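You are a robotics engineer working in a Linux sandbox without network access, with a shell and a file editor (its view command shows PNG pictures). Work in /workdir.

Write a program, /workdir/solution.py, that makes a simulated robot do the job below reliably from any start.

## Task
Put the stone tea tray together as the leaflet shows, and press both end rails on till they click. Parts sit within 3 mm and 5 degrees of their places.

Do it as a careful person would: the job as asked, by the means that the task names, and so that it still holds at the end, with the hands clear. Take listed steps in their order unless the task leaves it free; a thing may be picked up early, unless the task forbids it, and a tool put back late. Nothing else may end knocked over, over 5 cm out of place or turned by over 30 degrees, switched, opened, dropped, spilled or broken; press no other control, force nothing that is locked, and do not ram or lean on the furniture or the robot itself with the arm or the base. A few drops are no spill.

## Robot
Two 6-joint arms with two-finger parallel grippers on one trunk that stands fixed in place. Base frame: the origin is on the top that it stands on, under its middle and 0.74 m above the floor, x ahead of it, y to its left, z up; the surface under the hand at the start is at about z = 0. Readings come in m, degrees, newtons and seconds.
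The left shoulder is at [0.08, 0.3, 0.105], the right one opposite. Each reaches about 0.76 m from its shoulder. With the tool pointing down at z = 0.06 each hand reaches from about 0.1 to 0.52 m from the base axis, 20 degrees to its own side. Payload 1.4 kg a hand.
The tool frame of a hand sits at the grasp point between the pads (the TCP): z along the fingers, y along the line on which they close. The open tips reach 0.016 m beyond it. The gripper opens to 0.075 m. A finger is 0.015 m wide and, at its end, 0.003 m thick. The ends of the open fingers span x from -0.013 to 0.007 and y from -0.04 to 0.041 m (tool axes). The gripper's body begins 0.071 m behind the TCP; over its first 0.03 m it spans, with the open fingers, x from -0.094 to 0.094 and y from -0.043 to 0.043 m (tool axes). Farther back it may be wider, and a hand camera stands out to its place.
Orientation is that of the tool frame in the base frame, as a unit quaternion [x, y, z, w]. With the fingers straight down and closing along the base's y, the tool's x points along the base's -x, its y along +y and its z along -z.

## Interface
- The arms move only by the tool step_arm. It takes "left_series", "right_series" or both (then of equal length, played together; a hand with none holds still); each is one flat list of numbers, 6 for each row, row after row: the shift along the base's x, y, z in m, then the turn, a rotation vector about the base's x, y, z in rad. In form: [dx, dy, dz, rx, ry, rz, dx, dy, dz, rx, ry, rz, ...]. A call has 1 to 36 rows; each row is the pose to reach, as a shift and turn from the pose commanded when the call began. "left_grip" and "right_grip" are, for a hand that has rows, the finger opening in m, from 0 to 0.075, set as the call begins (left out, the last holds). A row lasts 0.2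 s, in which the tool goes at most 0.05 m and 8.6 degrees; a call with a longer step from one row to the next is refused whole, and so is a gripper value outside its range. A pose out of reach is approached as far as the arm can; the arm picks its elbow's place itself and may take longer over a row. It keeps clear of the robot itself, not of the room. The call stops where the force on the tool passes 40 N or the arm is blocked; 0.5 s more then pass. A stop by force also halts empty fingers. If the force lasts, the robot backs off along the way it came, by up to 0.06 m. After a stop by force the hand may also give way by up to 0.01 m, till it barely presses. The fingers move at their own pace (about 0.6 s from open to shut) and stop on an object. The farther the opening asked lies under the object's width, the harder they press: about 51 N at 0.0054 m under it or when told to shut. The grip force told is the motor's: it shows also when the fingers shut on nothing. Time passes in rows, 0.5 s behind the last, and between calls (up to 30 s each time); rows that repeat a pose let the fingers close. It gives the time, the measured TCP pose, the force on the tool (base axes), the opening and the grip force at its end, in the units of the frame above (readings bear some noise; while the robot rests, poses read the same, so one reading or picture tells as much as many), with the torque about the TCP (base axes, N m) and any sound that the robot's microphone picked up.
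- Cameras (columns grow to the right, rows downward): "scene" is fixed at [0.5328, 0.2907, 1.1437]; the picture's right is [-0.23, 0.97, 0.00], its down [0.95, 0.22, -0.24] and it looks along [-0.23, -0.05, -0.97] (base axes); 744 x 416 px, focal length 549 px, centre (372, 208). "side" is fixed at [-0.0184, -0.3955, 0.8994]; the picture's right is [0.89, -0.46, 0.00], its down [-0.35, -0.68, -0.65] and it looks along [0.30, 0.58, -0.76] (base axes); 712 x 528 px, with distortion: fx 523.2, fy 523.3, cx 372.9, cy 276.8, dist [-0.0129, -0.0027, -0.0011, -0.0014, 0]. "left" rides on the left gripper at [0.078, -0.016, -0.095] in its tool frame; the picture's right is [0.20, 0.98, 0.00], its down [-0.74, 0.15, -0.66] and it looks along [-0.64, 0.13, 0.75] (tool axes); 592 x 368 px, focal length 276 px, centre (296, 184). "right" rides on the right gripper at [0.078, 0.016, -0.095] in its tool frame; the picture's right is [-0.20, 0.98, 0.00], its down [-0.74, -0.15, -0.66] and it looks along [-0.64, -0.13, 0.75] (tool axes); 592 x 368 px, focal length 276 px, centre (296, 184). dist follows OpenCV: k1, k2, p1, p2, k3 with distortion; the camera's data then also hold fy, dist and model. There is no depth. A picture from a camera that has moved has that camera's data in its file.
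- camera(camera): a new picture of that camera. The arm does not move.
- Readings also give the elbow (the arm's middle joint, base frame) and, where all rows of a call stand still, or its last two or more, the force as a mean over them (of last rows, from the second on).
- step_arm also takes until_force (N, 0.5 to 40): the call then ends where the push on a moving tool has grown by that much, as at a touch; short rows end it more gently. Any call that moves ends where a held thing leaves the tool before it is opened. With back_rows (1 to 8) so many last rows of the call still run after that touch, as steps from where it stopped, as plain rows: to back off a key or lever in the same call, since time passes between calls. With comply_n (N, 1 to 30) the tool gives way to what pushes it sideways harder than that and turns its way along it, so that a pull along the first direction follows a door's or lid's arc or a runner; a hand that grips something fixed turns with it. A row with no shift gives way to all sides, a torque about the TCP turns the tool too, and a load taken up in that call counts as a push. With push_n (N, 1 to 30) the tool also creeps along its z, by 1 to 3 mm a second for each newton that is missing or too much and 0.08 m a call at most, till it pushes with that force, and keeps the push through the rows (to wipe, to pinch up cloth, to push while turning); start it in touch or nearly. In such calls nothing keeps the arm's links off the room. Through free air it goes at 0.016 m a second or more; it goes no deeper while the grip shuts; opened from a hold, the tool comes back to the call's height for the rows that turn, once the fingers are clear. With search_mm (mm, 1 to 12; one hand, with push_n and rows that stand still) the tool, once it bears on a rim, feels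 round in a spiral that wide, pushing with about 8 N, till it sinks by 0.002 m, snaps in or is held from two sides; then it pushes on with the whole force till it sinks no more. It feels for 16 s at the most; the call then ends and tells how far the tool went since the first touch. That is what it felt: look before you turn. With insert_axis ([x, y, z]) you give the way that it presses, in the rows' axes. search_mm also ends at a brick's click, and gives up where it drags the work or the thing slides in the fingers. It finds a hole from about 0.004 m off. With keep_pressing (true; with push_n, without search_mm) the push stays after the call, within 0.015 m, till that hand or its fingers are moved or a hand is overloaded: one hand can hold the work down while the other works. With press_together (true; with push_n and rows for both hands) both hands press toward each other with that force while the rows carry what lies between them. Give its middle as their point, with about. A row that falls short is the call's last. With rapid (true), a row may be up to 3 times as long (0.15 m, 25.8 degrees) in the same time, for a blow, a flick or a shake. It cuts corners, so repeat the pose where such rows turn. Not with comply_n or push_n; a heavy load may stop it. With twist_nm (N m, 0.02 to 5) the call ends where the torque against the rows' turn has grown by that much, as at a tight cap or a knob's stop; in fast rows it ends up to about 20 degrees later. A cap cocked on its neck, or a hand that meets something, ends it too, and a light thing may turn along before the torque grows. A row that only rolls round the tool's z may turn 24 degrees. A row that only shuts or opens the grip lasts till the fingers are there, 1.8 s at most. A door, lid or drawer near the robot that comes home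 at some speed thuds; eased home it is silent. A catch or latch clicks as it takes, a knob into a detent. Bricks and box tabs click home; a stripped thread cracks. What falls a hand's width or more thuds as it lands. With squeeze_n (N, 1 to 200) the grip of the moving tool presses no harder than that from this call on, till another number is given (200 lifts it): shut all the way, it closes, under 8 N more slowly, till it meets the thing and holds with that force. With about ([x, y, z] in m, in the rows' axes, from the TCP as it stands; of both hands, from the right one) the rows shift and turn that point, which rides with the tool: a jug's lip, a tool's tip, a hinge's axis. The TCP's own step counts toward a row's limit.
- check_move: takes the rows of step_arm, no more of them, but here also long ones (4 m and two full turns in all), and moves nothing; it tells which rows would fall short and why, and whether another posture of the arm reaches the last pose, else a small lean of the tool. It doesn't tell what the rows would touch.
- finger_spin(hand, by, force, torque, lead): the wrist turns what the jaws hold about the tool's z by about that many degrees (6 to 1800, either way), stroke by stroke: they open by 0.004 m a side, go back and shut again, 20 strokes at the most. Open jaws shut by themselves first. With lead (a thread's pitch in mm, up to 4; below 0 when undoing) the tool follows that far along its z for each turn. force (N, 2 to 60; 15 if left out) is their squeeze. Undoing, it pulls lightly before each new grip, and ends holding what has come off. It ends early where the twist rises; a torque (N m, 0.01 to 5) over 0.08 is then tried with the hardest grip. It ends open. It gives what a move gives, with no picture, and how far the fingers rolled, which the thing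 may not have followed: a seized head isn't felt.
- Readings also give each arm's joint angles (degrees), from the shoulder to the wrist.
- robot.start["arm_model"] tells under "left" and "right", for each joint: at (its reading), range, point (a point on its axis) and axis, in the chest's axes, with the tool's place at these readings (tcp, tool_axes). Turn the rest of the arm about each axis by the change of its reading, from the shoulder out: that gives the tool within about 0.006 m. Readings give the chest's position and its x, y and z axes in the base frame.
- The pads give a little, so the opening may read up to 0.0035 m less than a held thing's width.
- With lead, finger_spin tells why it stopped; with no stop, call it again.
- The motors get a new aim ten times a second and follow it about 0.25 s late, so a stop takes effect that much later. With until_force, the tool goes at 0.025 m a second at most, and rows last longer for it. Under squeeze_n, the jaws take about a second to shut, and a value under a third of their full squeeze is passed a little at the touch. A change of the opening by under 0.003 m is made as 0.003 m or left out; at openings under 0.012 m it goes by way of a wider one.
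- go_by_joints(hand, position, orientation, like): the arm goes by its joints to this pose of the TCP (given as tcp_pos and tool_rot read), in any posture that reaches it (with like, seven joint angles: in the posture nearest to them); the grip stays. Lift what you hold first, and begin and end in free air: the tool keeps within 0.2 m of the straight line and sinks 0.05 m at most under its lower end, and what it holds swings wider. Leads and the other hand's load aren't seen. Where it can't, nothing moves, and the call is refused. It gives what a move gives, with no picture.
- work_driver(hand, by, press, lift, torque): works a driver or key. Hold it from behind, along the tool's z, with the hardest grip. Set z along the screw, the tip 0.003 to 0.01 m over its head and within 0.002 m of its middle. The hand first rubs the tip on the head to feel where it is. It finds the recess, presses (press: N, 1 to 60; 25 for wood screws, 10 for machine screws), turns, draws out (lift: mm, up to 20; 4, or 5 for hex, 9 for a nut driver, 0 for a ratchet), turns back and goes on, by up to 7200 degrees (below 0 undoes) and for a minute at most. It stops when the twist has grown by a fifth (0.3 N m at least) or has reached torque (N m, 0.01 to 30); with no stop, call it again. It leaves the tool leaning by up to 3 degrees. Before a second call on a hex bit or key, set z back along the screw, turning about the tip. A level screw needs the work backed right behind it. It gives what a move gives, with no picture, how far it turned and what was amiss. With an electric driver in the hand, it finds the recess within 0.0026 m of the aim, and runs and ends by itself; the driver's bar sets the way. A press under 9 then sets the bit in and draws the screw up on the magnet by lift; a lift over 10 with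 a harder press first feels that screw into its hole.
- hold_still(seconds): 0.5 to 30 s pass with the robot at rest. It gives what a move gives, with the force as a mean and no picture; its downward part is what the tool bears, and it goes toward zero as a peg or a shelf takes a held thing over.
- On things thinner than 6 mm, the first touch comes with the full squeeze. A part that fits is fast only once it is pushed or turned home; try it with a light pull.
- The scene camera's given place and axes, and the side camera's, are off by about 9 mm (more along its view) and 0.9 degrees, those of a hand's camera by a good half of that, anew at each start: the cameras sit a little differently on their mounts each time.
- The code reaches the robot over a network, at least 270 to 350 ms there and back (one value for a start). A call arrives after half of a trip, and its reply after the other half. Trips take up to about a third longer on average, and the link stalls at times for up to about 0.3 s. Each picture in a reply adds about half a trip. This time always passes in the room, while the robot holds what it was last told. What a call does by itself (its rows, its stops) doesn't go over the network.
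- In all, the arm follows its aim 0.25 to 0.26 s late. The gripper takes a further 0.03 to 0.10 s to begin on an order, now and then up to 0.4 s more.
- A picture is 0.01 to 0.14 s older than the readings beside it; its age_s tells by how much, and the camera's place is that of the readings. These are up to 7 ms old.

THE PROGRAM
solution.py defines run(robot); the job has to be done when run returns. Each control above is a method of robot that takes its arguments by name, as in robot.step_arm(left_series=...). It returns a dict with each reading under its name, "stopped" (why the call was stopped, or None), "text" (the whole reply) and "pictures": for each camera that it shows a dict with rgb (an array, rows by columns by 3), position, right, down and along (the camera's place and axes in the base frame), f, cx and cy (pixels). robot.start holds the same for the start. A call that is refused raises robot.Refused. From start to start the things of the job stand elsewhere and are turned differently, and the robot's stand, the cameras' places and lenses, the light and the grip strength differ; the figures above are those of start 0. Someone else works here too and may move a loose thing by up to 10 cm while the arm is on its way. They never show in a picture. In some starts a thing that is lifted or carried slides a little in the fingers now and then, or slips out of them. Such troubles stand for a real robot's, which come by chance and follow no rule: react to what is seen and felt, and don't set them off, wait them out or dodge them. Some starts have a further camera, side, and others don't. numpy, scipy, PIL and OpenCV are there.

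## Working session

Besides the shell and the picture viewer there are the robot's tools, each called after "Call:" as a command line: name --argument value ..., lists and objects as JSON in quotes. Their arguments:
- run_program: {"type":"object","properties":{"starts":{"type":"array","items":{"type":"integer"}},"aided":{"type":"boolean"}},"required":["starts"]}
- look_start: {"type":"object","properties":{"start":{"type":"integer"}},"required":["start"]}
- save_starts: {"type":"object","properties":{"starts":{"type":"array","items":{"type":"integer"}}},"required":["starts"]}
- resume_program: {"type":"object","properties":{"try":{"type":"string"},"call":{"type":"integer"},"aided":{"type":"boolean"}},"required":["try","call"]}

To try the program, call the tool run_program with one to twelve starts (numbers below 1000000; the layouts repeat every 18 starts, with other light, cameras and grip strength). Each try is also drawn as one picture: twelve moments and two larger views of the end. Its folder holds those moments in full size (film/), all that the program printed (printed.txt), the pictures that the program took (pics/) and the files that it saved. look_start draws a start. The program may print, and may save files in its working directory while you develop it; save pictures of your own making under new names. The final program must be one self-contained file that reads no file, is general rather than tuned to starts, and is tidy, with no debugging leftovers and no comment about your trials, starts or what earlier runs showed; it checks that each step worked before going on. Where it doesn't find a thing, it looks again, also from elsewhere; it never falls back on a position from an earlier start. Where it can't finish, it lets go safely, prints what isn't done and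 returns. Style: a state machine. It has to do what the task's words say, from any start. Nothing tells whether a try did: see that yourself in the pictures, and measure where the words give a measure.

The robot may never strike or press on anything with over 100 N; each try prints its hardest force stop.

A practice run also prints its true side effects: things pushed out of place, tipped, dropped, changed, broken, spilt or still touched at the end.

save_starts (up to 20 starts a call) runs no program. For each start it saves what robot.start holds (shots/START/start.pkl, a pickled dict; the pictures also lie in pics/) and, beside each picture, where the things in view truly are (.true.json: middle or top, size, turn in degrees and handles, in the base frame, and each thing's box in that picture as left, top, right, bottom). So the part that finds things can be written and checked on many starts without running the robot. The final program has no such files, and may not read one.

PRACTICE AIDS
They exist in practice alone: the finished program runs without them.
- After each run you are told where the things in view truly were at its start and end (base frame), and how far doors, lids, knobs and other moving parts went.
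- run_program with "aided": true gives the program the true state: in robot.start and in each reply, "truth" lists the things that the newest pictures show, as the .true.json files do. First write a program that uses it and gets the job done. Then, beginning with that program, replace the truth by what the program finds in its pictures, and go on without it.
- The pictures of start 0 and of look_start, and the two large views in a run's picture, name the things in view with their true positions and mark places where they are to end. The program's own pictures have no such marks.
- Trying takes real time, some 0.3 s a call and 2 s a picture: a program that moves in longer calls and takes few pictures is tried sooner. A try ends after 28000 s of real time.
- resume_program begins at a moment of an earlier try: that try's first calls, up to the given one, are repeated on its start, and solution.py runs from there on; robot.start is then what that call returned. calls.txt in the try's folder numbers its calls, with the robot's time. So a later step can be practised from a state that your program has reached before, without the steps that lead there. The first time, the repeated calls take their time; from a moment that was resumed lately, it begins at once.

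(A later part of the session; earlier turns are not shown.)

```bash
cd /workdir; cat src/e_arm.py src/f_plan.py
```

```text
# ---------------------------------------------------------------- moving an arm

class Setback(Exception):
    """A step did not work; the message tells what was seen or felt."""


class Arm:
    """Moves one arm along paths of joint angles, and takes its hand camera's pictures."""
    FRICTION = np.array([0.22, 0.6, 0.4, 0.2, 0.38, 0.2])
    SAG = np.array([0, 0.12, 0, 0, 0, 0])
    WIDE_OPEN = 0.075

    def __init__(self, robot, estimate, hand):
        self.robot, self.hand, self.base = robot, hand, arm_base(hand)
        self.reply = robot.start
        self.tool = Tool(estimate, hand, self.joints())
        self.camera = Frame(estimate, camera_mount(hand), spread(3, 3, 6, 0.35, 0.35, 0.35), self.tool)
        self.aim, self.aim_known, self.clicked = self.tool.q, False, False

    @property
    def gap(self):
        return self.reply[self.hand + "_finger_gap"]

    def joints(self):
        """The joint readings, with their rounding evened out by the reading of the TCP."""
        side, read = SIDE[self.hand], self.reply[self.hand + "_joint angles"]
        q = np.array([-side * read[0], read[1], read[3], read[4], side * (read[5] - 90), side * read[6]], float)
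        frames = links(self.base, q)
        J = np.cross(frames[range(6), :3, JOINT_AXES], frames[6, :3, 3] - frames[:6, :3, 3]).T * DEG
        miss = self.reply[self.hand + "_tcp_pos"] - frames[6, :3, 3]
        return q + np.linalg.solve(J.T @ J + np.eye(6) / 600 ** 2, J.T @ miss)

    def note(self, reply, path):
        """Takes in a reply, and works out from the commanded path where the backlash lies."""
        q, slack = self.tool.q, self.tool.slack
        self.reply = reply
        self.clicked |= any(sound in str(reply.get("heard")) for sound in ("click", "snap"))
        for aim in path:
            dragged = np.clip(q, aim + self.SAG - self.FRICTION, aim + self.SAG + self.FRICTION)
            q, slack = dragged, np.clip(slack + (dragged - q) / 0.14, -1, 1)
        reached = self.joints()
        self.tool.moved_to(reached, slack if np.abs(path[-1] - path[0]).max() > 3 else None)
        self.aim = path[-1]
        if reply["stopped"] or any("out of reach" in key for key in reply):
            self.aim, self.aim_known = reached, False

    def series(self, path):
        """The rows that lead through a path, counted from the commanded pose."""
        start, poses = links(self.base, self.aim)[6], [links(self.base, q)[6] for q in path]
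        rows = [np.concatenate([T[:3, 3] - start[:3, 3], log(T @ inverse(start))[3:]]) for T in poses]
        return {self.hand + "_series": np.ravel(rows).tolist()}

    def clears_itself(self, q):
        """Asks the robot whether the arm has room for a pose near its shoulder, and a little more."""
        if np.linalg.norm((links(self.base, q)[6] - self.base)[:2, 3]) > 0.21:
            return True
        path = np.linspace(self.aim, q + (0, -1, 1, 0, 0, 0), 9)[1:]
        return "body" not in self.robot.check_move(**self.series(path))["text"]

    def play(self, path, **options):
        """Commands one row for each set of joint angles; gives the reason of a stop, if any."""
        path = [q for a, b in zip([self.aim, *path], path) for q in steps(self.base, a, b, 0.044)]
        for first in range(0, len(path), 36):
            part = path[first:first + 36]
            reply = self.robot.step_arm(**self.series(part), **options)
            self.note(reply, [self.aim, *part])
            if reply["stopped"]:
                return reply["stopped"]
        return None

    def follow(self, path, **options):
        stopped = self.play(path, **options)
        if stopped:
            raise Setback(f"the {self.hand} arm was stopped: {stopped}")

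    def drag(self, start, goal):
        """The extra command that overcomes the friction of the joints that have to move."""
        return np.sign(goal - start) * self.FRICTION * (np.abs(goal - start) > 0.08)

    def landing(self, goal, drag):
        return [goal - self.SAG + share * drag for share in (1, 1, 0.5, 0)]

    def glide(self, goal, step=6 * MM, **options):
        """A short, exact move."""
        start = self.tool.q
        drag = self.drag(start, goal)
        goal = np.where(drag == 0, start, goal - self.tool.errors[2] * (np.sign(drag) - self.tool.slack))
        self.follow([*(steps(self.base, start, goal, step) - self.SAG + drag), *self.landing(goal, drag)], **options)

    def trace(self, goals):
        """Follows a fine path that turns often, making up for friction and backlash at each turn."""
        ways = np.diff([self.tool.q, *goals], axis=0).clip(-0.05, 0.05) / 0.05
        path = goals - self.SAG + ways * self.FRICTION - self.tool.errors[2] * (ways - self.tool.slack)
        self.follow([*path, goals[-1] - self.SAG])

    def travel(self, corners, **options):
        """A long move through free air, by way of the given joint angles."""
        fine = densify([self.aim + self.SAG, *corners], 2.0)
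        way = np.cumsum([0] + [stride(self.base, a, b, 0.03) + 1e-6 for a, b in zip(fine, fine[1:])])
        count = int(way[-1]) + 4
        speed = np.minimum(np.minimum(np.arange(count) + 1, count - np.arange(count)), 3)
        marks = np.cumsum(speed) / speed.sum() * way[-1]
        path = np.column_stack([np.interp(marks, way, column) for column in fine.T]) - self.SAG
        self.follow([*path, *self.landing(fine[-1], self.drag(fine[max(-4, -len(fine))], fine[-1]))], **options)
        if not self.aim_known:
            self.fix_aim()

    def fix_aim(self):
        """Sets the commanded pose outright, since rows only count from it."""
        T = links(self.base, self.aim)[6]
        try:
            reply = self.robot.go_by_joints(hand=self.hand, position=T[:3, 3].tolist(),
                                            orientation=Rotation.from_matrix(T[:3, :3]).as_quat().tolist())
        except self.robot.Refused:
            return
        self.aim_known = True
        self.note(reply, [self.aim])

    def relax(self):
        """Takes away what the arm presses with."""
        self.follow([*steps(self.base, self.aim, self.tool.q - self.SAG, 0.012)])

    def opening(self, gap):
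        return {self.hand + "_grip": float(min(gap, self.WIDE_OPEN))}

    def grip(self, gap):
        self.play([self.aim], **self.opening(gap))

    def look(self):
        return View(self.robot.camera(camera=self.hand)["pictures"][self.hand], self.camera)

    def hide_fingers(self, view):
        to_camera = inverse(self.camera.local)
        view.hide(apply(to_camera, PALM * MM), 3)
        for solid, side in itertools.product(FINGER_SOLIDS, SIGNS):
            view.hide(apply(to_camera, (solid * MM + (0, self.gap / 2, 0)) * (1, side, 1)), 3)
        return view

    def hide_from(self, view):
        """Masks this arm in the picture of a fixed camera."""
        to_camera, cube = inverse(view.camera.world), np.array(list(itertools.product(SIGNS, repeat=3)))
        joints = [self.base[:3, 3] * (1, 1, 0), *self.tool.frames[1:5, :3, 3]]
        for a, b, radius in zip(joints, joints[1:], (0.03, 0.035, 0.045, 0.04)):
            view.hide(apply(to_camera, np.vstack([a + radius * cube, b + radius * cube])), 2)
        for box in (((-0.09, 0.015), (-0.065, 0.065), (-0.17, 0.016)), ((0, 0.11), (-0.035, 0.035), (-0.13, -0.08))):
            view.hide(apply(to_camera @ self.tool.world, list(itertools.product(*box))), 2)


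def stride(base, start, goal, step):
    """How many rows of this length a move between two sets of joint angles takes."""
    change = log(inverse(links(base, start)[6]) @ links(base, goal)[6])
    return max(np.linalg.norm(change[:3]), np.linalg.norm(change[3:]) * 0.31, np.abs(goal - start).max() * 0.004) / step


def steps(base, start, goal, step):
    return np.linspace(start, goal, 2 + int(stride(base, start, goal, step)))[1:]


def densify(corners, step):
    path = [corners[0]]
    for a, b in zip(corners, corners[1:]):
        path += list(np.linspace(a, b, 2 + int(np.abs(b - a).max() / step))[1:])


# ---------------------------------------------------------------- planning

Plan = namedtuple("Plan", "cost arm hold pick target")
LEAFLET_LEAN = 36
FIXTURES = np.array([[(-1, -1, -1), (1, 1, -0.002)], [(0, 0, 0), (0, 0, 1.2)],
                     [(0.06, 0.3, 0), (0.06, 0.3, 0.11)], [(0.06, -0.3, 0), (0.06, -0.3, 0.11)]])
FIXTURE_RADII = (0, 0.04, 0.054, 0.054)
GRIPPER_BODY = np.array([*itertools.product((-90, -55, -20, 15), (-45, 0, 45), (-66, -100)),
                         *itertools.product((-80, -10), (-35, 35), (-140, -180)),
                         *itertools.product((70, 106), (-36, 0, 36), (-89, -125))]) * MM
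FINGER_LEVELS = ((16, 3.1, -8), (6, 4.3, -13), (-12, 7.5, -29), (-24, 12.6, -40), (-35, 17.2, -50), (-56, 27, -70))
FINGER_SKIN = np.array([(x, y, z) for z, y, back in FINGER_LEVELS for x in np.linspace(back, 6, 4)]) * MM
LINK_RADIUS = 0.045
CRUISE = 0.12
ROOM = 2.5
EASY = 4.0
PEG = 11 * MM
MARGIN = 11 * MM


def skin(shape):
    """Points along the edges of a shape's outer box."""
    counts = np.ceil((shape.high - shape.low) / 0.02).astype(int) + 1
    points = np.array(list(itertools.product(*map(np.linspace, shape.low, shape.high, counts))))
    return points[((points == shape.low) | (points == shape.high)).sum(1) >= 2]


def hand_points(gap):
    fingers = FINGER_SKIN + (0, gap / 2, 0)
    return np.vstack([fingers, fingers * (1, -1, 1), GRIPPER_BODY])


def hold_pose(kind, offset, end, lean):
    """The tool in the frame of a part that it holds, offset towards the end that its camera is over."""
    height = kind.grip.depth + 7 * MM * abs(np.sin(lean * DEG))
    return turn("z", end) @ shift(-offset, 0, height) @ turn("y", -lean) @ DOWN @ shift(z=-16 * MM)


def rolled(kind, roll):
    """Tips the hand over a part's long axis; the closing fingers then set the part straight."""
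    rise = (kind.grip.width / 2 + 8 * MM) * abs(np.sin(roll * DEG))
    return shift(z=kind.grip.depth + rise) @ turn("x", roll) @ shift(z=-kind.grip.depth)


def reach(arm, T):
    q = arm.tool.readings_for(T)
    return q if joint_room(q) > ROOM else None


def raised(arm, T, height, radius=1.0):
    """Joint angles above a tool pose, drawn in to a radius and leaning as much as they must."""
    outward = T[:2, 3] - arm.base[:2, 3]
    bearing = turn("z", np.arctan2(outward[1], outward[0]) / DEG)
    centre = arm.base[:2, 3] + outward * np.clip(radius / np.linalg.norm(outward), 0, 1)
    for lean in range(0, 46, 3):
        tilt = bearing @ turn("y", -lean) @ bearing.T
        q = arm.tool.readings_for(shift(*centre, max(height, T[2, 3])) @ tilt @ pose(rotation=T[:3, :3]))
        if q is not None and q[3] < JOINT_MAX[3] - ROOM and q[3] > JOINT_MIN[3] + ROOM:
            return q.clip(JOINT_MIN + ROOM, JOINT_MAX - ROOM)
    return None


class Planner:
    """Finds grasps, viewpoints and routes among obstacles, each a pose and its boxes."""

    def __init__(self, obstacles):
        obstacles = [(np.eye(4), FIXTURES), *obstacles]
        self.into = np.array([inverse(T) for T, boxes in obstacles for _ in boxes])
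        self.boxes = np.concatenate([boxes for _, boxes in obstacles])
        self.radii = np.pad(FIXTURE_RADII, (0, len(self.boxes) - len(FIXTURES)))[:, None]

    def distance(self, points, first=0):
        local = points @ self.into[first:, :3, :3].transpose(0, 2, 1) + self.into[first:, None, :3, 3]
        outside = np.maximum(self.boxes[first:, :1] - local, local - self.boxes[first:, 1:]).clip(0)
        return (np.sqrt(np.square(outside).sum(-1)) - self.radii[first:]).min(0)

    def clearance(self, arm, path, points):
        """Least distance of the forearm and of points that ride with the tool from all obstacles."""
        frames = np.array([links(arm.tool.base.local, q + arm.tool.errors[0]) for q in path])
        carried = points @ frames[:, 6, :3, :3].transpose(0, 2, 1) + frames[:, None, 6, :3, 3]
        forearm = np.linspace(frames[:, 2, :3, 3], frames[:, 3, :3, 3], 5)
        return min(self.distance(carried.reshape(-1, 3)).min(), self.distance(forearm.reshape(-1, 3)).min() - LINK_RADIUS)

    def route(self, arm, goal, gap, load):
        """Corners of a clear way to the goal: straight if it is near, else over the top."""
        points, start = np.vstack([hand_points(gap), *load]), arm.tool.q
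        here, there = arm.tool.world, arm.tool.at(goal)
        options = [[start, goal]] if stride(arm.base, start, goal, 0.15) < 1 else []
        for height, radius in ((CRUISE, 1), (CRUISE + 0.02, 0.36), (0.17, 0.3), (0.2, 0.24), (0.25, 0.3)):
            options.append([raised(arm, here, CRUISE), raised(arm, here, height, radius),
                            raised(arm, there, height, radius), raised(arm, there, CRUISE)])
        best, widest = None, 1 * MM
        for corners in options:
            if all(q is not None for q in corners):
                margin = self.clearance(arm, densify(corners, 4), points)
                if margin > max(3 * MM, min(0.022, self.clearance(arm, [corners[0], corners[-1]], points) - 2 * MM)):
                    return [*corners, goal]
                if margin > widest:
                    best, widest = [*corners, goal], margin
        if best is None:
            raise Setback(f"the {arm.hand} arm has no clear way")
        return best

    def strain(self, arm, T, gap, rise):
        """What it costs to work at a tool pose and to rise from it; infinite if it can't be done."""
        q, above = reach(arm, T), reach(arm, shift(z=rise) @ T)
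        if q is None or above is None or raised(arm, T, CRUISE) is None:
            return np.inf
        tips = self.distance(apply(T, hand_points(gap)[:2 * len(FINGER_SKIN)]), 1).min()
        body = self.clearance(arm, [q], GRIPPER_BODY)
        if tips < 0.5 * MM or body < 6 * MM or not arm.clears_itself(q):
            return np.inf
        return (max(0, 1 - tips / (5 * MM)) + 3 * max(0, 1 - body / 0.02)
                + max(0, 1 - min(joint_room(q), joint_room(above)) / 8) + (q[5] / 150) ** 2)

    def picks(self, arm, kind, source):
        """The ways to take a part where it lies, as (cost, hold, tool pose in the part's frame)."""
        for offset, end, lean in itertools.product(kind.grip.offsets, (0, 180), (0, 8, -10, 16, -20, 24, -30, 32)):
            hold = hold_pose(kind, offset, end, lean)
            for roll in (0, 6, -6, 12, -12):
                pick = rolled(kind, roll) @ hold
                cost = self.strain(arm, source @ pick, kind.grip.width + MARGIN, 0.025)
                if cost < np.inf:
                    cost += (lean / (10 if lean > 0 else 16)) ** 2 + abs(roll) / 3 + kind.grip.offsets.index(offset)
                    yield cost, hold, pick
                    break

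    def transfer(self, arm, kind, picks, target, rise, care=0):
        """The cheapest of some picks that also sets the part down at a target, either way round;
        `care` weighs how much a leaning hand hinders that."""
        best = Plan(np.inf, arm, None, None, None)
        for cost, hold, pick in sorted(picks, key=lambda entry: entry[0]):
            for turned in (target, target @ turn("z", 180)):
                if cost < best.cost:
                    total = cost + care * 66 * (1 + hold[2, 2]) + self.strain(arm, turned @ hold, kind.grip.width, rise)
                    best = Plan(total, arm, hold, pick, turned) if total < best.cost else best
        return best

    def relay(self, offers, kind, taker, seat):
        """A move to a free spot on the table, from which another arm or a better grasp does the rest;
        `offers` holds the picks of each arm."""
        outline, best = skin(kind.shape), Plan(np.inf, None, None, None, None)
        grid = itertools.product(np.arange(0.14, 0.53, 0.025), np.arange(-0.55, 0.56, 0.025), range(0, 180, 15))
        spots = np.array([shift(x, y, min(kind.rest, PEG)) @ turn("z", angle) for x, y, angle in grid])
        for arm, picks in offers.items():
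            picks = sorted(picks, key=lambda entry: entry[0])[:6]
            far = np.array([np.linalg.norm(spots[:, :2, 3] - a.base[:2, 3], axis=1) for a in (arm, taker)])
            order, tries = np.argsort(np.abs(far - 0.3).max(0)), 60
            for spot in spots[order]:
                if not picks or not tries or best.cost < picks[0][0] + 1:
                    break
                if self.distance(apply(spot, outline), 1).min() > 0.02:
                    tries -= 1
                    first = self.transfer(arm, kind, picks, spot, 0.03)
                    if first.cost < best.cost:
                        rest = self.transfer(taker, kind, self.picks(taker, kind, spot), seat, kind.fit.entry).cost
                        if rest < EASY and first.cost + rest < best.cost:
                            best = first._replace(cost=first.cost + rest)
        return best

    def viewpoints(self, arm, shape, T, margin):
        """Joint angles from which the hand camera shows a shape, as (worth, angles), best first."""
        points, found = apply(T, skin(shape)), []
        top = apply(T, (0, 0, shape.high[2]))
        for yaw, back, height, lean in itertools.product(range(0, 360, 30), (0, 0.04, 0.08, 0.15, 0.24, 0.33),
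                                                        (0.08, 0.12), (-15, 0, 15)):
            tool = pose(top) @ turn("z", heading(T) + yaw) @ shift(-back, 0, height) @ turn("y", -lean) @ DOWN
            q = solve_joints(arm.tool.base.local, tool)
            if joint_room(q) > 8:
                seen = apply(inverse(tool @ arm.camera.local), points)
                slope = seen[:, :2] / seen[:, 2:].clip(1e-3)
                inside = (np.abs(slope[:, 0]) < 1) & (np.abs(slope[:, 1]) < 0.62)
                sharpness = (tool @ arm.camera.local)[2, 3] - top[2]
                worth = inside.mean() ** 2 * (sharpness / np.square(seen).sum(1)).mean() ** 0.5
                found.append((worth, q - arm.tool.errors[0]))
        found = sorted(found, key=lambda entry: -entry[0])[:80]
        return [(worth, q) for worth, q in found
                if worth > 0.3 and self.clearance(arm, [q], hand_points(Arm.WIDE_OPEN)) > margin]
```

```bash
cd /workdir; cat src/g_senses.py; cat dev/dbg.py; cat dev/build.sh
```

```text
# ---------------------------------------------------------------- what is known of the table

Place = namedtuple("Place", "kind seat")
FREE = np.inf
STILL = spread()


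def merit(match):
    if match is None:
        return 0.0
    return match.quality if match.ends is None else 0.75 * match.quality + 0.25 * match.ends


class Senses:
    """What is known of the table, and how pictures add to it."""

    def __init__(self, robot):
        self.robot, self.filter = robot, Filter()
        self.arms = [Arm(robot, self.filter, hand) for hand in SIDE]
        self.overhead = Frame(self.filter, picture_pose(robot.start["pictures"]["scene"]), spread(7, 7, 12, 0.9, 0.9, 0.9))
        self.tray, self.part = (Frame(self.filter, np.eye(4), STILL) for _ in range(2))
        self.kind = self.leaflet = None
        self.tray_known = False
        self.loose, self.seated = [], []

    @property
    def holder(self):
        return next((arm for arm in self.arms if self.part.parent is arm.tool), None)

    def tray_things(self):
        return [(self.tray.world, TRAY)] + [(self.tray.world @ seat, kind) for kind, seat in self.seated]

    def planner(self, with_part=False):
        things = [(thing.pose, thing.kind) for thing in self.loose] + self.tray_things()
        things += [(self.leaflet.pose @ turn("y", LEAFLET_LEAN), LEAFLET)] if self.leaflet else []
        things += [(self.part.world, self.kind)] if with_part and self.kind else []
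        return Planner([(T, kind.shape.boxes) for T, kind in things])

    def adopt(self, frame, sighting):
        """Sets a frame to a sighting, tied to the camera that made it."""
        rest = spread(z=2, roll=3, pitch=0.7) if sighting.kind is RAIL else spread(z=0.5, roll=0.15, pitch=0.15)
        if sighting.camera is None:
            frame.reset(sighting.pose, rest + spread(4, 4, yaw=2))
            return
        frame.reset(sighting.pose, rest + spread(150, 150, yaw=20))
        x, y, z = (inverse(frame.world) @ sighting.camera.world)[:3, 3]
        rows = np.array([[1, 0, -x / z, 0, 0, 0], [0, 1, -y / z, 0, 0, 0], [0, 0, 0, 0, 0, 1]])
        self.filter.update(rows / [[5 * MM], [3.5 * MM], [1.5 * DEG]] @ frame.against(sighting.camera), np.zeros(3))

    def measure(self, view, frame, shape, doubts, blockers=(), on_table=True, enough=0.55, good=0.9, news=True):
        """Matches a shape in a view. Each doubt is a way in which the thing may have moved; it is
        tried while the match is not good, and believed where it explains the picture clearly better.
        A view that is no news counts only if it shows such a move."""
        J, to_camera = frame.against(view.camera), inverse(view.camera.world)
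        blockers = [(to_camera @ T, kind.shape.boxes) for T, kind in blockers]
        best = believed = None
        for doubt in doubts:
            if merit(best) < good:
                cov = J @ self.filter.cov @ J.T + covariance(doubt)
                match = Matcher(view, shape, to_camera @ frame.world, cov, blockers, on_table).run()
                if merit(match) > merit(best) + 0.08:
                    best, believed = match, doubt
        if merit(best) < enough:
            return None
        if news or believed is not doubts[0]:
            frame.loosen(believed)
            self.filter.update(best.rows @ J, best.residual)
        return best

    def look(self, arm):
        """A picture from the hand; open fingers in it tell how the camera sits on the gripper."""
        view = arm.look()
        if arm.gap > 0.07:
            J = adjoint(inverse(arm.tool.world)) @ (arm.tool.jacobian() - arm.camera.jacobian())
            match = Matcher(view, finger_shape(arm.gap), inverse(arm.camera.local), J @ self.filter.cov @ J.T).run()
            if match and match.quality > 0.45 and self.filter.surprise(match.rows @ J / 2, match.residual / 2) < 16:
                self.filter.update(match.rows @ J / 2, match.residual / 2)
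        return arm.hide_fingers(view)

    def see_tray(self, view, doubts=(STILL, spread(4, 4, yaw=1.5), spread(35, 35, yaw=8))):
        blockers = self.tray_things()[1:] + ([(self.part.world, self.kind)] if self.kind else [])
        blockers += [(self.leaflet.pose @ turn("y", LEAFLET_LEAN), LEAFLET)] if self.leaflet else []
        return self.measure(view, self.tray, TRAY.shape, doubts, blockers, enough=0.5, good=0.85)

    def see_part(self, view, doubts, **limits):
        return self.measure(view, self.part, self.kind.shape, doubts, self.tray_things(), self.part.parent is None, **limits)

    def see_held(self, view, news):
        """Looks whether the part has slid or swivelled between the fingers."""
        pads = adjoint(pose(apply(inverse(self.part.local), (0, 0, 13 * MM))))
        slides = (STILL, pads * spread(1, 0, 1, 0, 0.5), pads * spread(3, 0, 3, 0, 3), pads * spread(8, 0, 4, 0, 10))
        return self.see_part(view, slides, enough=0.45, good=0.75, news=news)

    def look_from_above(self):
        view = View(self.robot.camera(camera="scene")["pictures"]["scene"], self.overhead)
        for arm in self.arms:
            arm.hide_from(view)
        return view

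    def missing(self, kind):
        """How many parts of a kind are neither seated nor being worked on."""
        return len(kind.seats) - sum(place.kind is kind for place in self.seated) - (self.kind is kind)

    def survey(self):
        """Finds all that lies about in a picture of the scene camera."""
        view = self.look_from_above()
        if not (self.tray_known and self.see_tray(view)):
            self.tray_known = False
            for sighting in Overview([view]).find([TRAY], 0.3, {TRAY: 1}):
                self.adopt(self.tray, sighting)
                self.tray_known = self.see_tray(view, [STILL]) is not None
        if not self.tray_known:
            raise Setback("the tray is not in sight")
        overview = Overview([view])
        self.leaflet = overview.find_leaflet() or self.leaflet
        overview.claim(self.tray.world, TRAY.shape.low, TRAY.shape.high, 3 * MM)
        counts = {BLOCK: 2, **{kind: self.missing(kind) for kind in LEAFLET_STEPS}}
        self.loose = []
        for kinds, limit in (([PAN], 0.5), ([BEARER, PALE_SLAT], 0.45), ([RAIL, DARK_SLAT], 0.35), ([BLOCK], 0.7)):
            self.loose += overview.find([kind for kind in kinds if counts[kind]], limit, counts)


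# ======== development logging
import pickle, time, os, traceback
np.set_printoptions(precision=2, suppress=True, linewidth=220)
class Tape:
    def __init__(s, robot, save=True):
        s.r, s.start, s.Refused, s.n, s.t, s.truth = robot, robot.start, robot.Refused, 0, 0, None
        s.f = open('tape.pkl', 'wb') if save else None; s.put(robot.start); s.out = open('log.txt', 'w') if save else sys.stdout
    def put(s, o):
        if s.f:
            o = dict(o)
            if 'pictures' in o: o['pictures'] = {c: dict(p, rgb=cv2.imencode('.png', p['rgb'])[1]) for c, p in o['pictures'].items()}
            pickle.dump(o, s.f); s.f.flush()
    def say(s, *a): s.out.write('%d %.0f ' % (s.n, s.t) + ' '.join(str(x) for x in a) + '\n'); s.out.flush()
    def __getattr__(s, name):
        def call(**k):
            try: o = getattr(s.r, name)(**k)
            except s.Refused as e:
                s.put({'refused': str(e), 'call': (name, k)}); s.say('REFUSED', name, str(e)[:300]); raise
            s.n += 1; s.t = o.get('time', s.t); s.put(dict(o, call=(name, k))); s.truth = o.get('truth') or s.truth
            odd = [l for l in o['text'].split('\n') if l and not any(l.startswith(p) for p in ('time', 'left_', 'right_', 'chest', 'left joints', 'right joints', 'truth'))]
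            if name not in ("camera", "check_move") and (odd or o['stopped']): s.say('   !', name, o['stopped'], ' | '.join(odd)[:400])
            return o
        return call
import sys
U6 = np.array([1e3] * 3 + [1 / DEG] * 3)
def true_pose(t):
    return shift(t['centre'][0], t['centre'][1], t['foot_top_z'][1]) @ turn('z', t['yaw'] + (90 if t['name'] in ('notched bearer', 'end rail') else 0))
class Logged(Assembly):
    STOP = None
    def vs_truth(s, frame, kind):
        ts = [t for t in s.robot.truth or [] if t['name'].split()[-1] == kind.name.split()[-1] and 'leaf' not in t['name'] and kind.name[:4] in t['name']]
        c = [true_pose(t) @ shift(z=-kind.shape.high[2]) for t in ts]
        if not c: return ''
        T = min(c, key=lambda T: np.linalg.norm(T[:3, 3] - frame.world[:3, 3])); e = log(inverse(frame.world) @ T @ (turn('z', 180) if T[:3, 0] @ frame.world[:3, 0] < 0 else np.eye(4)))
        t = min(ts, key=lambda t: np.linalg.norm(t['centre'] - frame.world[:3, 3]))
        return 'true-est %s' % (e * U6)[[0, 1, 2, 5]].round(1) + (' TILT %d' % t['tilt'] if t['tilt'] else '')
    def measure(s, view, frame, shape, doubts, *a, **k):
        before = inverse(view.camera.world) @ frame.world; global LAST; LAST = []
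        m = super().measure(view, frame, shape, doubts, *a, **k); kind = TRAY if frame is s.tray else s.kind
        d = log(inverse(before) @ inverse(view.camera.world) @ frame.world) * U6
        s.robot.say('   ', kind.name, 'OK' if m else 'FAIL', ' '.join('q%.2f/%s/%d' % (r.quality, '-' if r.ends is None else '%.1f' % r.ends, r.count) if r else 'none' for _, r in LAST), d.round(1), s.vs_truth(frame, kind))
        s.shown(view, LAST); return m
    def shown(s, view, ms): pass
    def survey(s):
        try: super().survey()
        finally: s.robot.say('   survey', 'leaflet' if s.leaflet else 'NO LEAFLET', *['%s(%d,%d,%d|%d)' % (t.kind.name[:4], *(t.pose[:2, 3] * 1e3), heading(t.pose), t.score * 100) for t in s.loose])
    def make_plan(s, *a):
        super().make_plan(*a); p = s.plan
        s.robot.say('   plan', s.todo[0].kind.name, p.arm.hand, 'cost %.1f' % p.cost, 'relay' * s.relayed, 'lean %.0f' % (np.arccos(min(1, -p.hold[2, 2])) / DEG), 'off %.0f' % abs(p.hold[0, 3] * 1e3), 'roll %.0f' % (np.linalg.norm(log(inverse(p.hold) @ p.pick)[3:]) / DEG), 'at', (s.part.world[:2, 3] * 1e3).round())
    def retry(s, state, reason):
        s.robot.say('SETBACK', reason); return super().retry(state, reason)
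    def feel_in(s, a, b):
        r = super().feel_in(a, b); s.robot.say('      stroke', b.goal, 'h %.1f' % (Assembly.height_left(s) * 1e3), '' if r else 'STUCK'); return r
    def height_left(s):
        h = super().height_left(); a = s.plan.arm; s.robot.say('   height %.1f' % (h * 1e3), 'force', a.reply[a.hand + '_force']); return h
def _state(name):
    def f(s):
        s.robot.say(name.upper())
        if s.STOP and s.STOP(s, name): return None
        return getattr(Assembly, name)(s)
    f.__name__ = name; return f
for _n in 'take_stock calibrate choose approach grasp put_down set_aside align insert press inspect take_again recover finish give_up search fetch review'.split():
    if hasattr(Assembly, _n): setattr(Logged, _n, _state(_n))
LAST = []
_run = Matcher.run
def _logged_run(m): r = _run(m); LAST.append((m, r)); return r
Matcher.run = _logged_run
_glide = Arm.glide
def _logged_glide(a, goal, *x, **k):
    q0, T = a.tool.q, a.tool.at(goal); T0 = a.tool.world
    try: _glide(a, goal, *x, **k)
    finally: a.robot.say('      glide', ((T[:3, 3] - T0[:3, 3]) * 1e3).round(1), 'miss', ((a.tool.world[:3, 3] - T[:3, 3]) * 1e3).round(1), 'dq', (goal - q0).round(1), 'err', a.tool.q - goal)
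Arm.glide = _logged_glide
def run(robot):
    tape = Tape(robot)
    try: Logged(tape).run()
    except Exception: tape.say(traceback.format_exc()); raise
#!/bin/bash
cd /workdir; cat src/[a-z]_*.py > dev/core.py
if [ "$1" = final ]; then cp dev/core.py solution.py; elif [ -n "$1" ]; then cat dev/core.py "$@" > solution.py; fi
```

```bash
cd /workdir; cat src/h_job.py
```

```text
# ---------------------------------------------------------------- the job

DRAWN_IN = np.array([0, -15.7, 96.3, 84.4, 0, 0])
PARKED = (np.array([140, 25, 57, 82, 0, 0]), np.array([100, -15.7, 96.3, 84.4, 0, 0]))


def ends_of(shape):
    return np.array([(shape.low[0], 0, 0), (shape.high[0], 0, 0)])


class Assembly(Senses):
    """The state machine. Each state is a method that does one step, checks it and returns the
    next state; a `Setback` in any of them leads to `recover`."""
    PATIENCE = 12

    def __init__(self, robot):
        super().__init__(robot)
        self.todo = [Place(kind, seat) for kind in LEAFLET_STEPS for seat in kind.seats]
        self.calibrated, self.plan, self.relayed = [], None, False
        self.setbacks = self.tries = 0

    def run(self):
        state = self.take_stock
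        while state:
            try:
                state = state()
            except (Setback, self.robot.Refused) as trouble:
                state = self.retry(self.recover, trouble)

    def retry(self, state, reason):
        print(f"Setback: {reason}.")
        self.setbacks += 1
        return state if self.setbacks < self.PATIENCE else self.give_up

    # ---- moves and checks that the states share

    @property
    def fitter(self):
        return min(self.arms, key=lambda arm: np.linalg.norm((self.tray.world - arm.base)[:2, 3]))

    def go(self, arm, goal, gap=None):
        if goal is None:
            raise Setback(f"the {arm.hand} arm can't reach there")
        load = [apply(self.part.local, skin(self.kind.shape))] if self.holder is arm else []
        corners = self.planner(with_part=not load).route(arm, goal, arm.gap if gap is None else gap, load)
        arm.travel(corners, **({} if gap is None else arm.opening(gap)))

    @staticmethod
    def joints_for(arm, T):
        goal = arm.tool.readings_for(T)
        if joint_room(goal) < -1.5:
            raise Setback(f"the {arm.hand} arm can't reach there")
        return goal

    def glide(self, arm, T, **options):
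        arm.glide(self.joints_for(arm, T), **options)

    def rise(self, arm, height):
        arm.glide(raised(arm, arm.tool.world, arm.tool.world[2, 3] + height))

    def park(self, arm, where=PARKED[0]):
        goal = where * (SIDE[arm.hand], 1, 1, 1, 1, 1)
        if np.abs(arm.tool.q - goal).max() > 3:
            swings = [DRAWN_IN + (swing, 0, 0, 0, 0, 0) for swing in (arm.tool.q[0], 100 * SIDE[arm.hand])]
            arm.travel([raised(arm, arm.tool.world, CRUISE), *swings, goal])

    def view_of(self, arm, shape, T, near, skip=0):
        """Goes where the hand camera shows a shape well, not far from the given joint angles."""
        views = self.planner(with_part=True).viewpoints(arm, shape, T, 0.025)
        views.sort(key=lambda view: -view[0] / (1 + np.abs(view[1] - near).max() / 150))
        if not views:
            raise Setback(f"the {arm.hand} hand has no place to look from")
        self.go(arm, views[skip % len(views)][1], Arm.WIDE_OPEN)
        return self.look(arm)

    def gripping(self, arm):
        return abs(arm.gap - self.kind.grip.width + 1 * MM) < 2.5 * MM

    def check_grip(self, arm):
        if not self.gripping(arm):
            raise Setback(f"the fingers read {arm.gap / MM:.0f} mm, so they don't hold the {self.kind.name}")

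    def over_target(self, height):
        """The pose of the part at a height above the place that it is bound for."""
        return (np.eye(4) if self.relayed else self.tray.world) @ shift(z=height) @ self.plan.target

    def holding(self, height):
        return self.over_target(height) @ inverse(self.part.local)

    def height_left(self):
        """How far the held part still is above its place, at the fingers."""
        return self.plan.arm.tool.world[2, 3] - self.holding(0)[2, 3]

    def let_go(self, arm, parent):
        arm.relax()
        self.part.attach(parent)
        arm.grip(self.kind.grip.width + 8 * MM)
        self.rise(arm, 0.03)

    def make_plan(self):
        """Chooses the arm and the grasp, and a spot on the way if the part has to change hands."""
        (kind, seat), fitter, planner = self.todo[0], self.fitter, self.planner()
        offers = {arm: list(planner.picks(arm, kind, self.part.world)) for arm in self.arms}
        plans = [planner.transfer(arm, kind, offers[arm], self.tray.world @ seat, kind.fit.entry + 0.01, 1) for arm in offers]
        plan = min((plan._replace(cost=plan.cost + 8 * (plan.arm is not fitter)) for plan in plans), key=lambda plan: plan.cost)
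        self.relayed = False
        if plan.cost > (1e3 if kind is RAIL else 6):
            relay = planner.relay(offers, kind, fitter, self.tray.world @ seat)
            if relay.cost + 5 < plan.cost:
                plan, self.relayed = relay, True
        if plan.cost == np.inf:
            raise Setback(f"neither hand can bring the {kind.name} to the tray")
        self.plan = plan if self.relayed else plan._replace(target=inverse(self.tray.world) @ plan.target)

    def hover(self, height, tolerance, first=False):
        """Looks and corrects till the held part is at a height straight above its seat."""
        arm, ends = self.plan.arm, ends_of(self.kind.shape)
        for attempt in range(4):
            self.check_grip(arm)
            view, news = self.look(arm), first and not attempt
            self.see_held(view, news)
            if not self.see_tray(view) and news and not self.see_tray(self.look_from_above()):
                return False
            miss = np.abs(apply(self.part.world, ends) - apply(self.over_target(height), ends)).max(0)
            if np.hypot(*miss[:2]) < tolerance and miss[2] < 3 * MM:
                break
            self.glide(arm, self.holding(height))
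        return True

    def feel_in(self, before, stroke):
        """Makes one stroke, the wider the more often it has failed; tells whether the part followed."""
        arm, lead = self.plan.arm, np.copysign(1, self.plan.hold[0, 3])
        end, goals = lead * (self.kind.shape.high[0] - 7 * MM), []
        widths, periods = np.transpose([stroke.along, stroke.across, stroke.about])
        for row, (low, high, outward) in enumerate(np.linspace(before.goal, stroke.goal, stroke.rows + 1) * MM):
            along, across, about = (0.75 + 0.25 * self.tries) * widths * np.sin(2 * np.pi * row / periods)
            T = shift(end + lead * outward, 0, low) @ exp(spread(along, across, yaw=about))
            T = self.over_target(0) @ T @ turn("y", (high - low) / (2 * end) / DEG) @ shift(-end) @ inverse(self.part.local)
            goals.append(self.joints_for(arm, T))
        arm.trace(np.vstack([steps(arm.base, arm.tool.q, goals[0], 4 * MM), *goals[1:]]))
        return arm.tool.world[2, 3] - T[2, 3] < 4.5 * MM

    # ---- the states

    def take_stock(self):
        """Clears the scene camera's view and finds the tray and all that lies about."""
        for arm in self.arms:
            self.park(arm, PARKED[self.setbacks % 4 == 3])
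        self.survey()
        if self.holder:
            return self.put_down if self.relayed else self.align
        return self.inspect if self.kind else self.choose

    def calibrate(self):
        """Learns an arm's errors from views of the tray."""
        arm, used, seen = self.plan.arm, [], 0
        towards = self.tray.world[:2, 3] - arm.base[:2, 3]
        goal = solve_joints(arm.base, arm.base @ turn("z", np.arctan2(towards[1], towards[0]) / DEG) @ shift(0.22, 0, 0.06) @ DOWN)
        while seen < 7 and len(used) < 12:
            self.go(arm, goal, Arm.WIDE_OPEN)
            used.append(goal)
            seen += self.see_tray(self.look(arm), [STILL]) is not None
            views = self.planner().viewpoints(arm, TRAY.shape, self.tray.world, 0.035 if seen else 0.06)
            novelty = [worth * np.linalg.norm((np.array(used) - q) * (1, 1, 1, 2, 2, 0.5), axis=1).min() for worth, q in views]
            goal = views[np.argmax(novelty)][1] if views else goal + (8, 0, 0, 0, 0, 0)
        if seen < 3:
            raise Setback(f"the {arm.hand} hand's camera doesn't find the tray")
        self.calibrated.append(arm)
        return self.choose

    def choose(self):
        """Plans the leaflet's next step with the part that is easiest for it."""
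        self.kind = None
        if not self.todo:
            return self.finish
        kind, fitter = self.todo[0].kind, self.fitter
        if fitter not in self.calibrated:
            self.plan = Plan(0, fitter, None, None, None)
            return self.calibrate
        things = [thing for thing in self.loose if thing.kind is kind]
        if not things:
            raise Setback(f"no {kind.name} is in sight")
        thing = min(things, key=lambda thing: np.linalg.norm((thing.pose - fitter.base)[:2, 3]) - 0.5 * min(thing.score, 0.6))
        self.loose.remove(thing)
        self.adopt(self.part, thing)
        self.make_plan()
        if self.plan.arm not in self.calibrated:
            self.loose.append(thing)
            self.park(fitter)
            return self.calibrate
        self.kind = kind
        return self.approach

    def approach(self):
        """Looks at the part from close by, and sets the open fingers round it."""
        arm, grip = self.plan.arm, self.kind.grip
        for other in self.arms:
            if other is not arm:
                self.park(other)
        near = self.joints_for(arm, self.part.world @ self.plan.pick)
        view = self.view_of(arm, self.kind.shape, self.part.world, near, 5 * (self.setbacks // 2))
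        if not self.see_part(view, (STILL, spread(12, 6, yaw=4))):
            raise Setback(f"the {self.kind.name} is not where it was seen")
        above = shift(z=self.kind.shape.high[2] - grip.depth + 0.012)
        self.go(arm, arm.tool.readings_for(above @ self.part.world @ self.plan.pick), grip.width + MARGIN)
        for lift, tolerance in ((above, 3 * MM), (np.eye(4), 2.5 * MM)):
            for attempt in range(4):
                if attempt or lift is not above:
                    self.glide(arm, lift @ self.part.world @ self.plan.pick)
                if not self.see_part(self.look(arm), (STILL, spread(8, 3, yaw=2)), enough=0.45, good=0.8):
                    raise Setback(f"the {self.kind.name} is not under the hand")
                miss = np.linalg.norm((lift @ self.part.world @ self.plan.pick - arm.tool.world)[:3, 3])
                if miss < tolerance:
                    break
            if miss > 2 * tolerance:
                raise Setback(f"the hand stays {miss / MM:.0f} mm from its place at the {self.kind.name}")
        return self.grasp

    def grasp(self):
        """Shuts the fingers, which centre the part between them, and lifts it."""
        arm, tipped = self.plan.arm, not np.allclose(self.plan.pick, self.plan.hold)
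        in_tray = self.part.parent is self.tray
        self.part.attach(arm.tool)
        arm.grip(0)
        self.check_grip(arm)
        self.part.loosen(spread(0.6, 10, 2 if tipped else 0.5, 20, 0.3, 10))
        for _ in range(2):
            self.part.pin(inverse(self.plan.hold), spread(FREE, 0.4, FREE, 0.7, FREE, 0.3))
        self.rise(arm, 0.025 + in_tray * self.kind.fit.entry)
        self.check_grip(arm)
        self.tries = 0
        return self.set_aside if self.relayed else self.align

    def put_down(self):
        """Finds a free spot for the held part, so that it can be taken anew."""
        arm, hold = self.holder, inverse(self.part.local)
        plan = self.planner().relay({arm: [(0, hold, hold)]}, self.kind, self.fitter, self.tray.world @ self.todo[0].seat)
        if plan.cost == np.inf:
            raise Setback(f"there is no free spot for the {self.kind.name}")
        self.plan, self.relayed = plan, True
        return self.set_aside

    def set_aside(self):
        """Lays the part on the free spot from which it is taken again."""
        arm = self.plan.arm
        self.go(arm, arm.tool.readings_for(self.holding(0.03)))
        self.check_grip(arm)
        self.see_held(self.look(arm), True)
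        self.glide(arm, self.holding(-3 * MM))
        if self.height_left() > 7 * MM:
            raise Setback(f"the {self.kind.name} stays {self.height_left() / MM:.0f} mm above the table")
        self.let_go(arm, None)
        T = self.part.world
        self.loose.append(Sighting(self.kind, shift(*T[:2, 3], self.plan.target[2, 3]) @ turn("z", heading(T))))
        return self.choose

    def align(self):
        """Brings the part over its seat."""
        arm, entry = self.plan.arm, self.kind.fit.entry
        room = min(joint_room(arm.tool.readings_for(self.holding(height))) for height in (0, entry + 7 * MM))
        self.tries += 1
        if room < 0.5 or self.tries > 3:
            return self.retry(self.put_down, f"the {self.kind.name} doesn't go in with this grasp")
        self.go(arm, raised(arm, self.holding(entry), self.holding(entry + 0.02)[2, 3]))
        if not self.hover(entry + 7 * MM, 2.5 * MM, first=True):
            return self.retry(self.take_stock, "the tray is not where it was seen")
        return self.insert

    def insert(self):
        """Feels the part into its seat and lets go of it there."""
        arm, fit = self.plan.arm, self.kind.fit
        if all(self.feel_in(*pair) for pair in zip(fit.strokes, fit.strokes[1:])):
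            if self.kind is PAN:
                self.hover(4 * MM, 1 * MM)
            self.glide(arm, self.holding(-4 * MM), step=4 * MM)
        self.tray.loosen(spread(0.3, 0.3, yaw=0.07))
        self.check_grip(arm)
        height = self.height_left()
        if height > 5.5 * MM:
            arm.relax()
            self.rise(arm, fit.entry + 0.02 - min(height, fit.entry))
            return self.retry(self.align, f"the {self.kind.name} stays {height / MM:.0f} mm above its seat")
        self.let_go(arm, self.tray)
        return self.inspect

    def inspect(self):
        """Looks whether the part sits in its place."""
        arm, fit, ends = self.plan.arm, self.kind.fit, ends_of(self.kind.shape)
        seat, play = shift(z=fit.rest) @ self.plan.target, 0.4 + fit.play / MM / 2
        self.part.reset(seat, spread(play, play, 0.4, 0.5, 0.15, play / 3), self.tray)
        for skip in (0, 7, 20):
            view = self.view_of(arm, self.kind.shape, self.part.world, arm.tool.q, skip + self.setbacks)
            if not self.see_tray(view):
                continue
            if self.see_part(view, (STILL, spread(3, 2, 6, 1.5, 3, 1), spread(6, 8, 10, 3, 5, 4)), enough=0.5, good=0.72):
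                break
        else:
            self.kind = None
            raise Setback(f"the {self.todo[0].kind.name} is not seen in its seat")
        miss = apply(self.part.local, ends) - apply(seat, ends)
        if np.linalg.norm(miss.mean(0)[:2]) > 2.3 * MM or miss[:, 2].max() > 3 * MM:
            return self.retry(self.take_again, f"the {self.kind.name} lies {np.abs(miss).max() / MM:.0f} mm off its seat")
        return self.press if self.kind is RAIL else self.tick_off

    def take_again(self):
        self.make_plan()
        return self.approach

    def press(self):
        """Presses the middle of a rail down with shut fingers till it clicks."""
        arm, planner, spot = self.plan.arm, self.planner(), self.over_target(self.kind.shape.high[2])
        tools = [spot @ turn("z", yaw) @ turn("y", -lean) @ DOWN @ shift(z=-16 * MM)
                 for lean in (0, 8, 16, 24) for yaw in range(0, 360, 30)]
        T = min(tools, key=lambda T: planner.strain(arm, T, 0, 0.03) + 66 * (1 + T[2, 2]))
        self.go(arm, arm.tool.readings_for(shift(z=0.02) @ T), 0)
        for depth in (0.045, 0.075):
            if not arm.clicked:
                arm.play([*steps(arm.base, arm.aim, self.joints_for(arm, shift(z=-depth) @ T), 6 * MM)])
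        arm.relax()
        self.rise(arm, 0.03)
        return self.tick_off if arm.clicked else self.retry(self.inspect, "the rail did not click")

    def tick_off(self):
        self.seated.append(self.todo.pop(0))
        self.setbacks = self.plan.arm.clicked = 0
        return self.choose

    def recover(self):
        """Takes the hands out of the work, and gives up a part that they no longer hold."""
        arm = self.holder
        if arm and not self.gripping(arm):
            self.part.attach(None)
            arm.grip(arm.gap + 8 * MM)
        if self.part.parent is None:
            self.kind = None
        for arm in self.arms:
            if arm.tool.world[2, 3] < CRUISE - 0.02:
                arm.relax()
                self.rise(arm, 0.03)
        return self.take_stock

    def finish(self):
        for arm in self.arms:
            self.park(arm)
        print("The tea tray is put together.")

    def give_up(self):
        """Lays down what is held, if there is a place for it, and tells what is left to do."""
        try:
            if self.holder:
                self.put_down()()
            for arm in self.arms:
                self.park(arm)
        except (Setback, self.robot.Refused) as trouble:
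            print(f"Setback: {trouble}.")
        print("Not done:", ", ".join(kind.name for kind, _ in self.todo))


def run(robot):
    Assembly(robot).run()
```

```bash
cd /workdir; cat /tmp/ed.py; cat /tmp/stop.py; ls; ls runs 2>/dev/null | tail -8; cat dev/show dev/sb; sed -n 1,60p dev/replay.py; cat dev/tp.py
```

```text
def sub(f,a,b,c=1):
    s=open('/workdir/src/'+f).read(); assert a in s,(f,a); open('/workdir/src/'+f,'w').write(s.replace(a,b,c))
def between(f,a,b,new):
    s=open('/workdir/src/'+f).read(); i=s.index(a); j=s.index(b,i) if b else len(s); open('/workdir/src/'+f,'w').write(s[:i]+new+s[j:])
Logged.STOP = staticmethod(lambda s, name: s.setbacks > 6)
dev
pics
runs
shots
solution.py
src
start0
viz
020_start7
020_start8
021_start8
022_start0
022_start8
023_start8
024_start8
025_start8
#!/bin/bash
awk -v a=$2 -v b=$3 '$1>=a && $1<=b' /workdir/runs/$1/log.txt | cut -c1-${4:-200}
#!/bin/bash
# sb RUN [lines before] : context of setbacks
grep -B${2:-6} -E "SETBACK|Traceback" /workdir/runs/$1/log.txt | cut -c1-${3:-165}
"""replay.py RUN [first last]: replays a tape through the present code; draws the matches of calls first..last"""
import sys,os; sys.path.insert(0,'/workdir/dev')
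src=open(f'/workdir/runs/{sys.argv[1]}/solution.py').read() if __name__=='__main__' and not os.environ.get('NEW') else open('/workdir/dev/core.py').read()+open('/workdir/dev/dbg.py').read()
exec(compile(src,'core','exec'))
from mont import mont
def tape(run):
    f=open(f'/workdir/runs/{run}/tape.pkl','rb')
    while True:
        try: o=pickle.load(f)
        except EOFError: return
        for p in o.get('pictures',{}).values(): p['rgb']=cv2.imdecode(p['rgb'],1)
        yield o
class End(Exception): pass
class Player:
    class Refused(Exception): pass
    def __init__(s,run,last): s.g=tape(run); s.start=next(s.g); s.n=0; s.last=last
    def __getattr__(s,name):
        def call(**k):
            o=next(s.g,None); s.n+=1
            if o is None or s.n>s.last: raise End()
            if o['call'][0]!=name or o['call'][1].get('camera')!=k.get('camera'): print('DIVERGED',s.n,name,o['call'][0]); raise End()
            if 'refused' in o: raise s.Refused(o['refused'])
            return o
        return call
def draw(view,ms,scale=1,gamma=.65):
    im=(255*(view.image[...,::-1].clip(0,255)/255.)**gamma).astype('u1'); im[view.hidden>0,0]=110
    im=cv2.resize(im,None,fx=scale,fy=scale,interpolation=cv2.INTER_CUBIC)
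    for m in ms:
        if not hasattr(m,'detail'): continue
        ch,px,n,found,miss,ag,J=m.detail
        for p,a in zip(px+n*(found-miss)[:,None],ag): cv2.circle(im,tuple(((p+.5)*scale-.5).round().astype(int).tolist()),1,(0,255,0) if a>.3 else (0,0,255),-1)
    return im
def replay(run,first=0,last=10**6,quiet=False,want=None):
    shots={}
    class Shown(Logged):
        def shown(s,view,ms):
            if s.robot.n>=first and (want is None or s.robot.n in want): shots.setdefault(s.robot.n,[view,[]])[1].append(max(ms,key=lambda e:merit(e[1]))[0])
    t=Tape(Player(run,last),False); say=t.say; t.say=lambda *a: (t.n>=first and not quiet) and say(*a); A=Shown(t)
    try: A.run()
    except End: pass
    return A,shots
if __name__=='__main__':
    want=[int(x) for x in sys.argv[2].split(',')] if ',' in sys.argv[2] else None
    a,b=(min(want),max(want)) if want else map(int,sys.argv[2:4])
    A,shots=replay(sys.argv[1],a,b,bool(want),want); ims=[]
    for n,(v,ms) in list(shots.items())[:9]:
        im=draw(v,ms,1 if len(shots)>2 else 1.5); cv2.putText(im,str(n),(3,14),0,.5,(0,255,255),1); ims.append(im)
    if ims: mont(ims,'/workdir/viz/a.png',3 if len(ims)>4 else 2)
import pickle,cv2
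def tape(run,pics=True):
    f=open(f'/workdir/runs/{run}/tape.pkl','rb')
    while True:
        try: o=pickle.load(f)
        except EOFError: return
        for p in o.get('pictures',{}).values():
            if pics: p['rgb']=cv2.imdecode(p['rgb'],1)
        yield o
```

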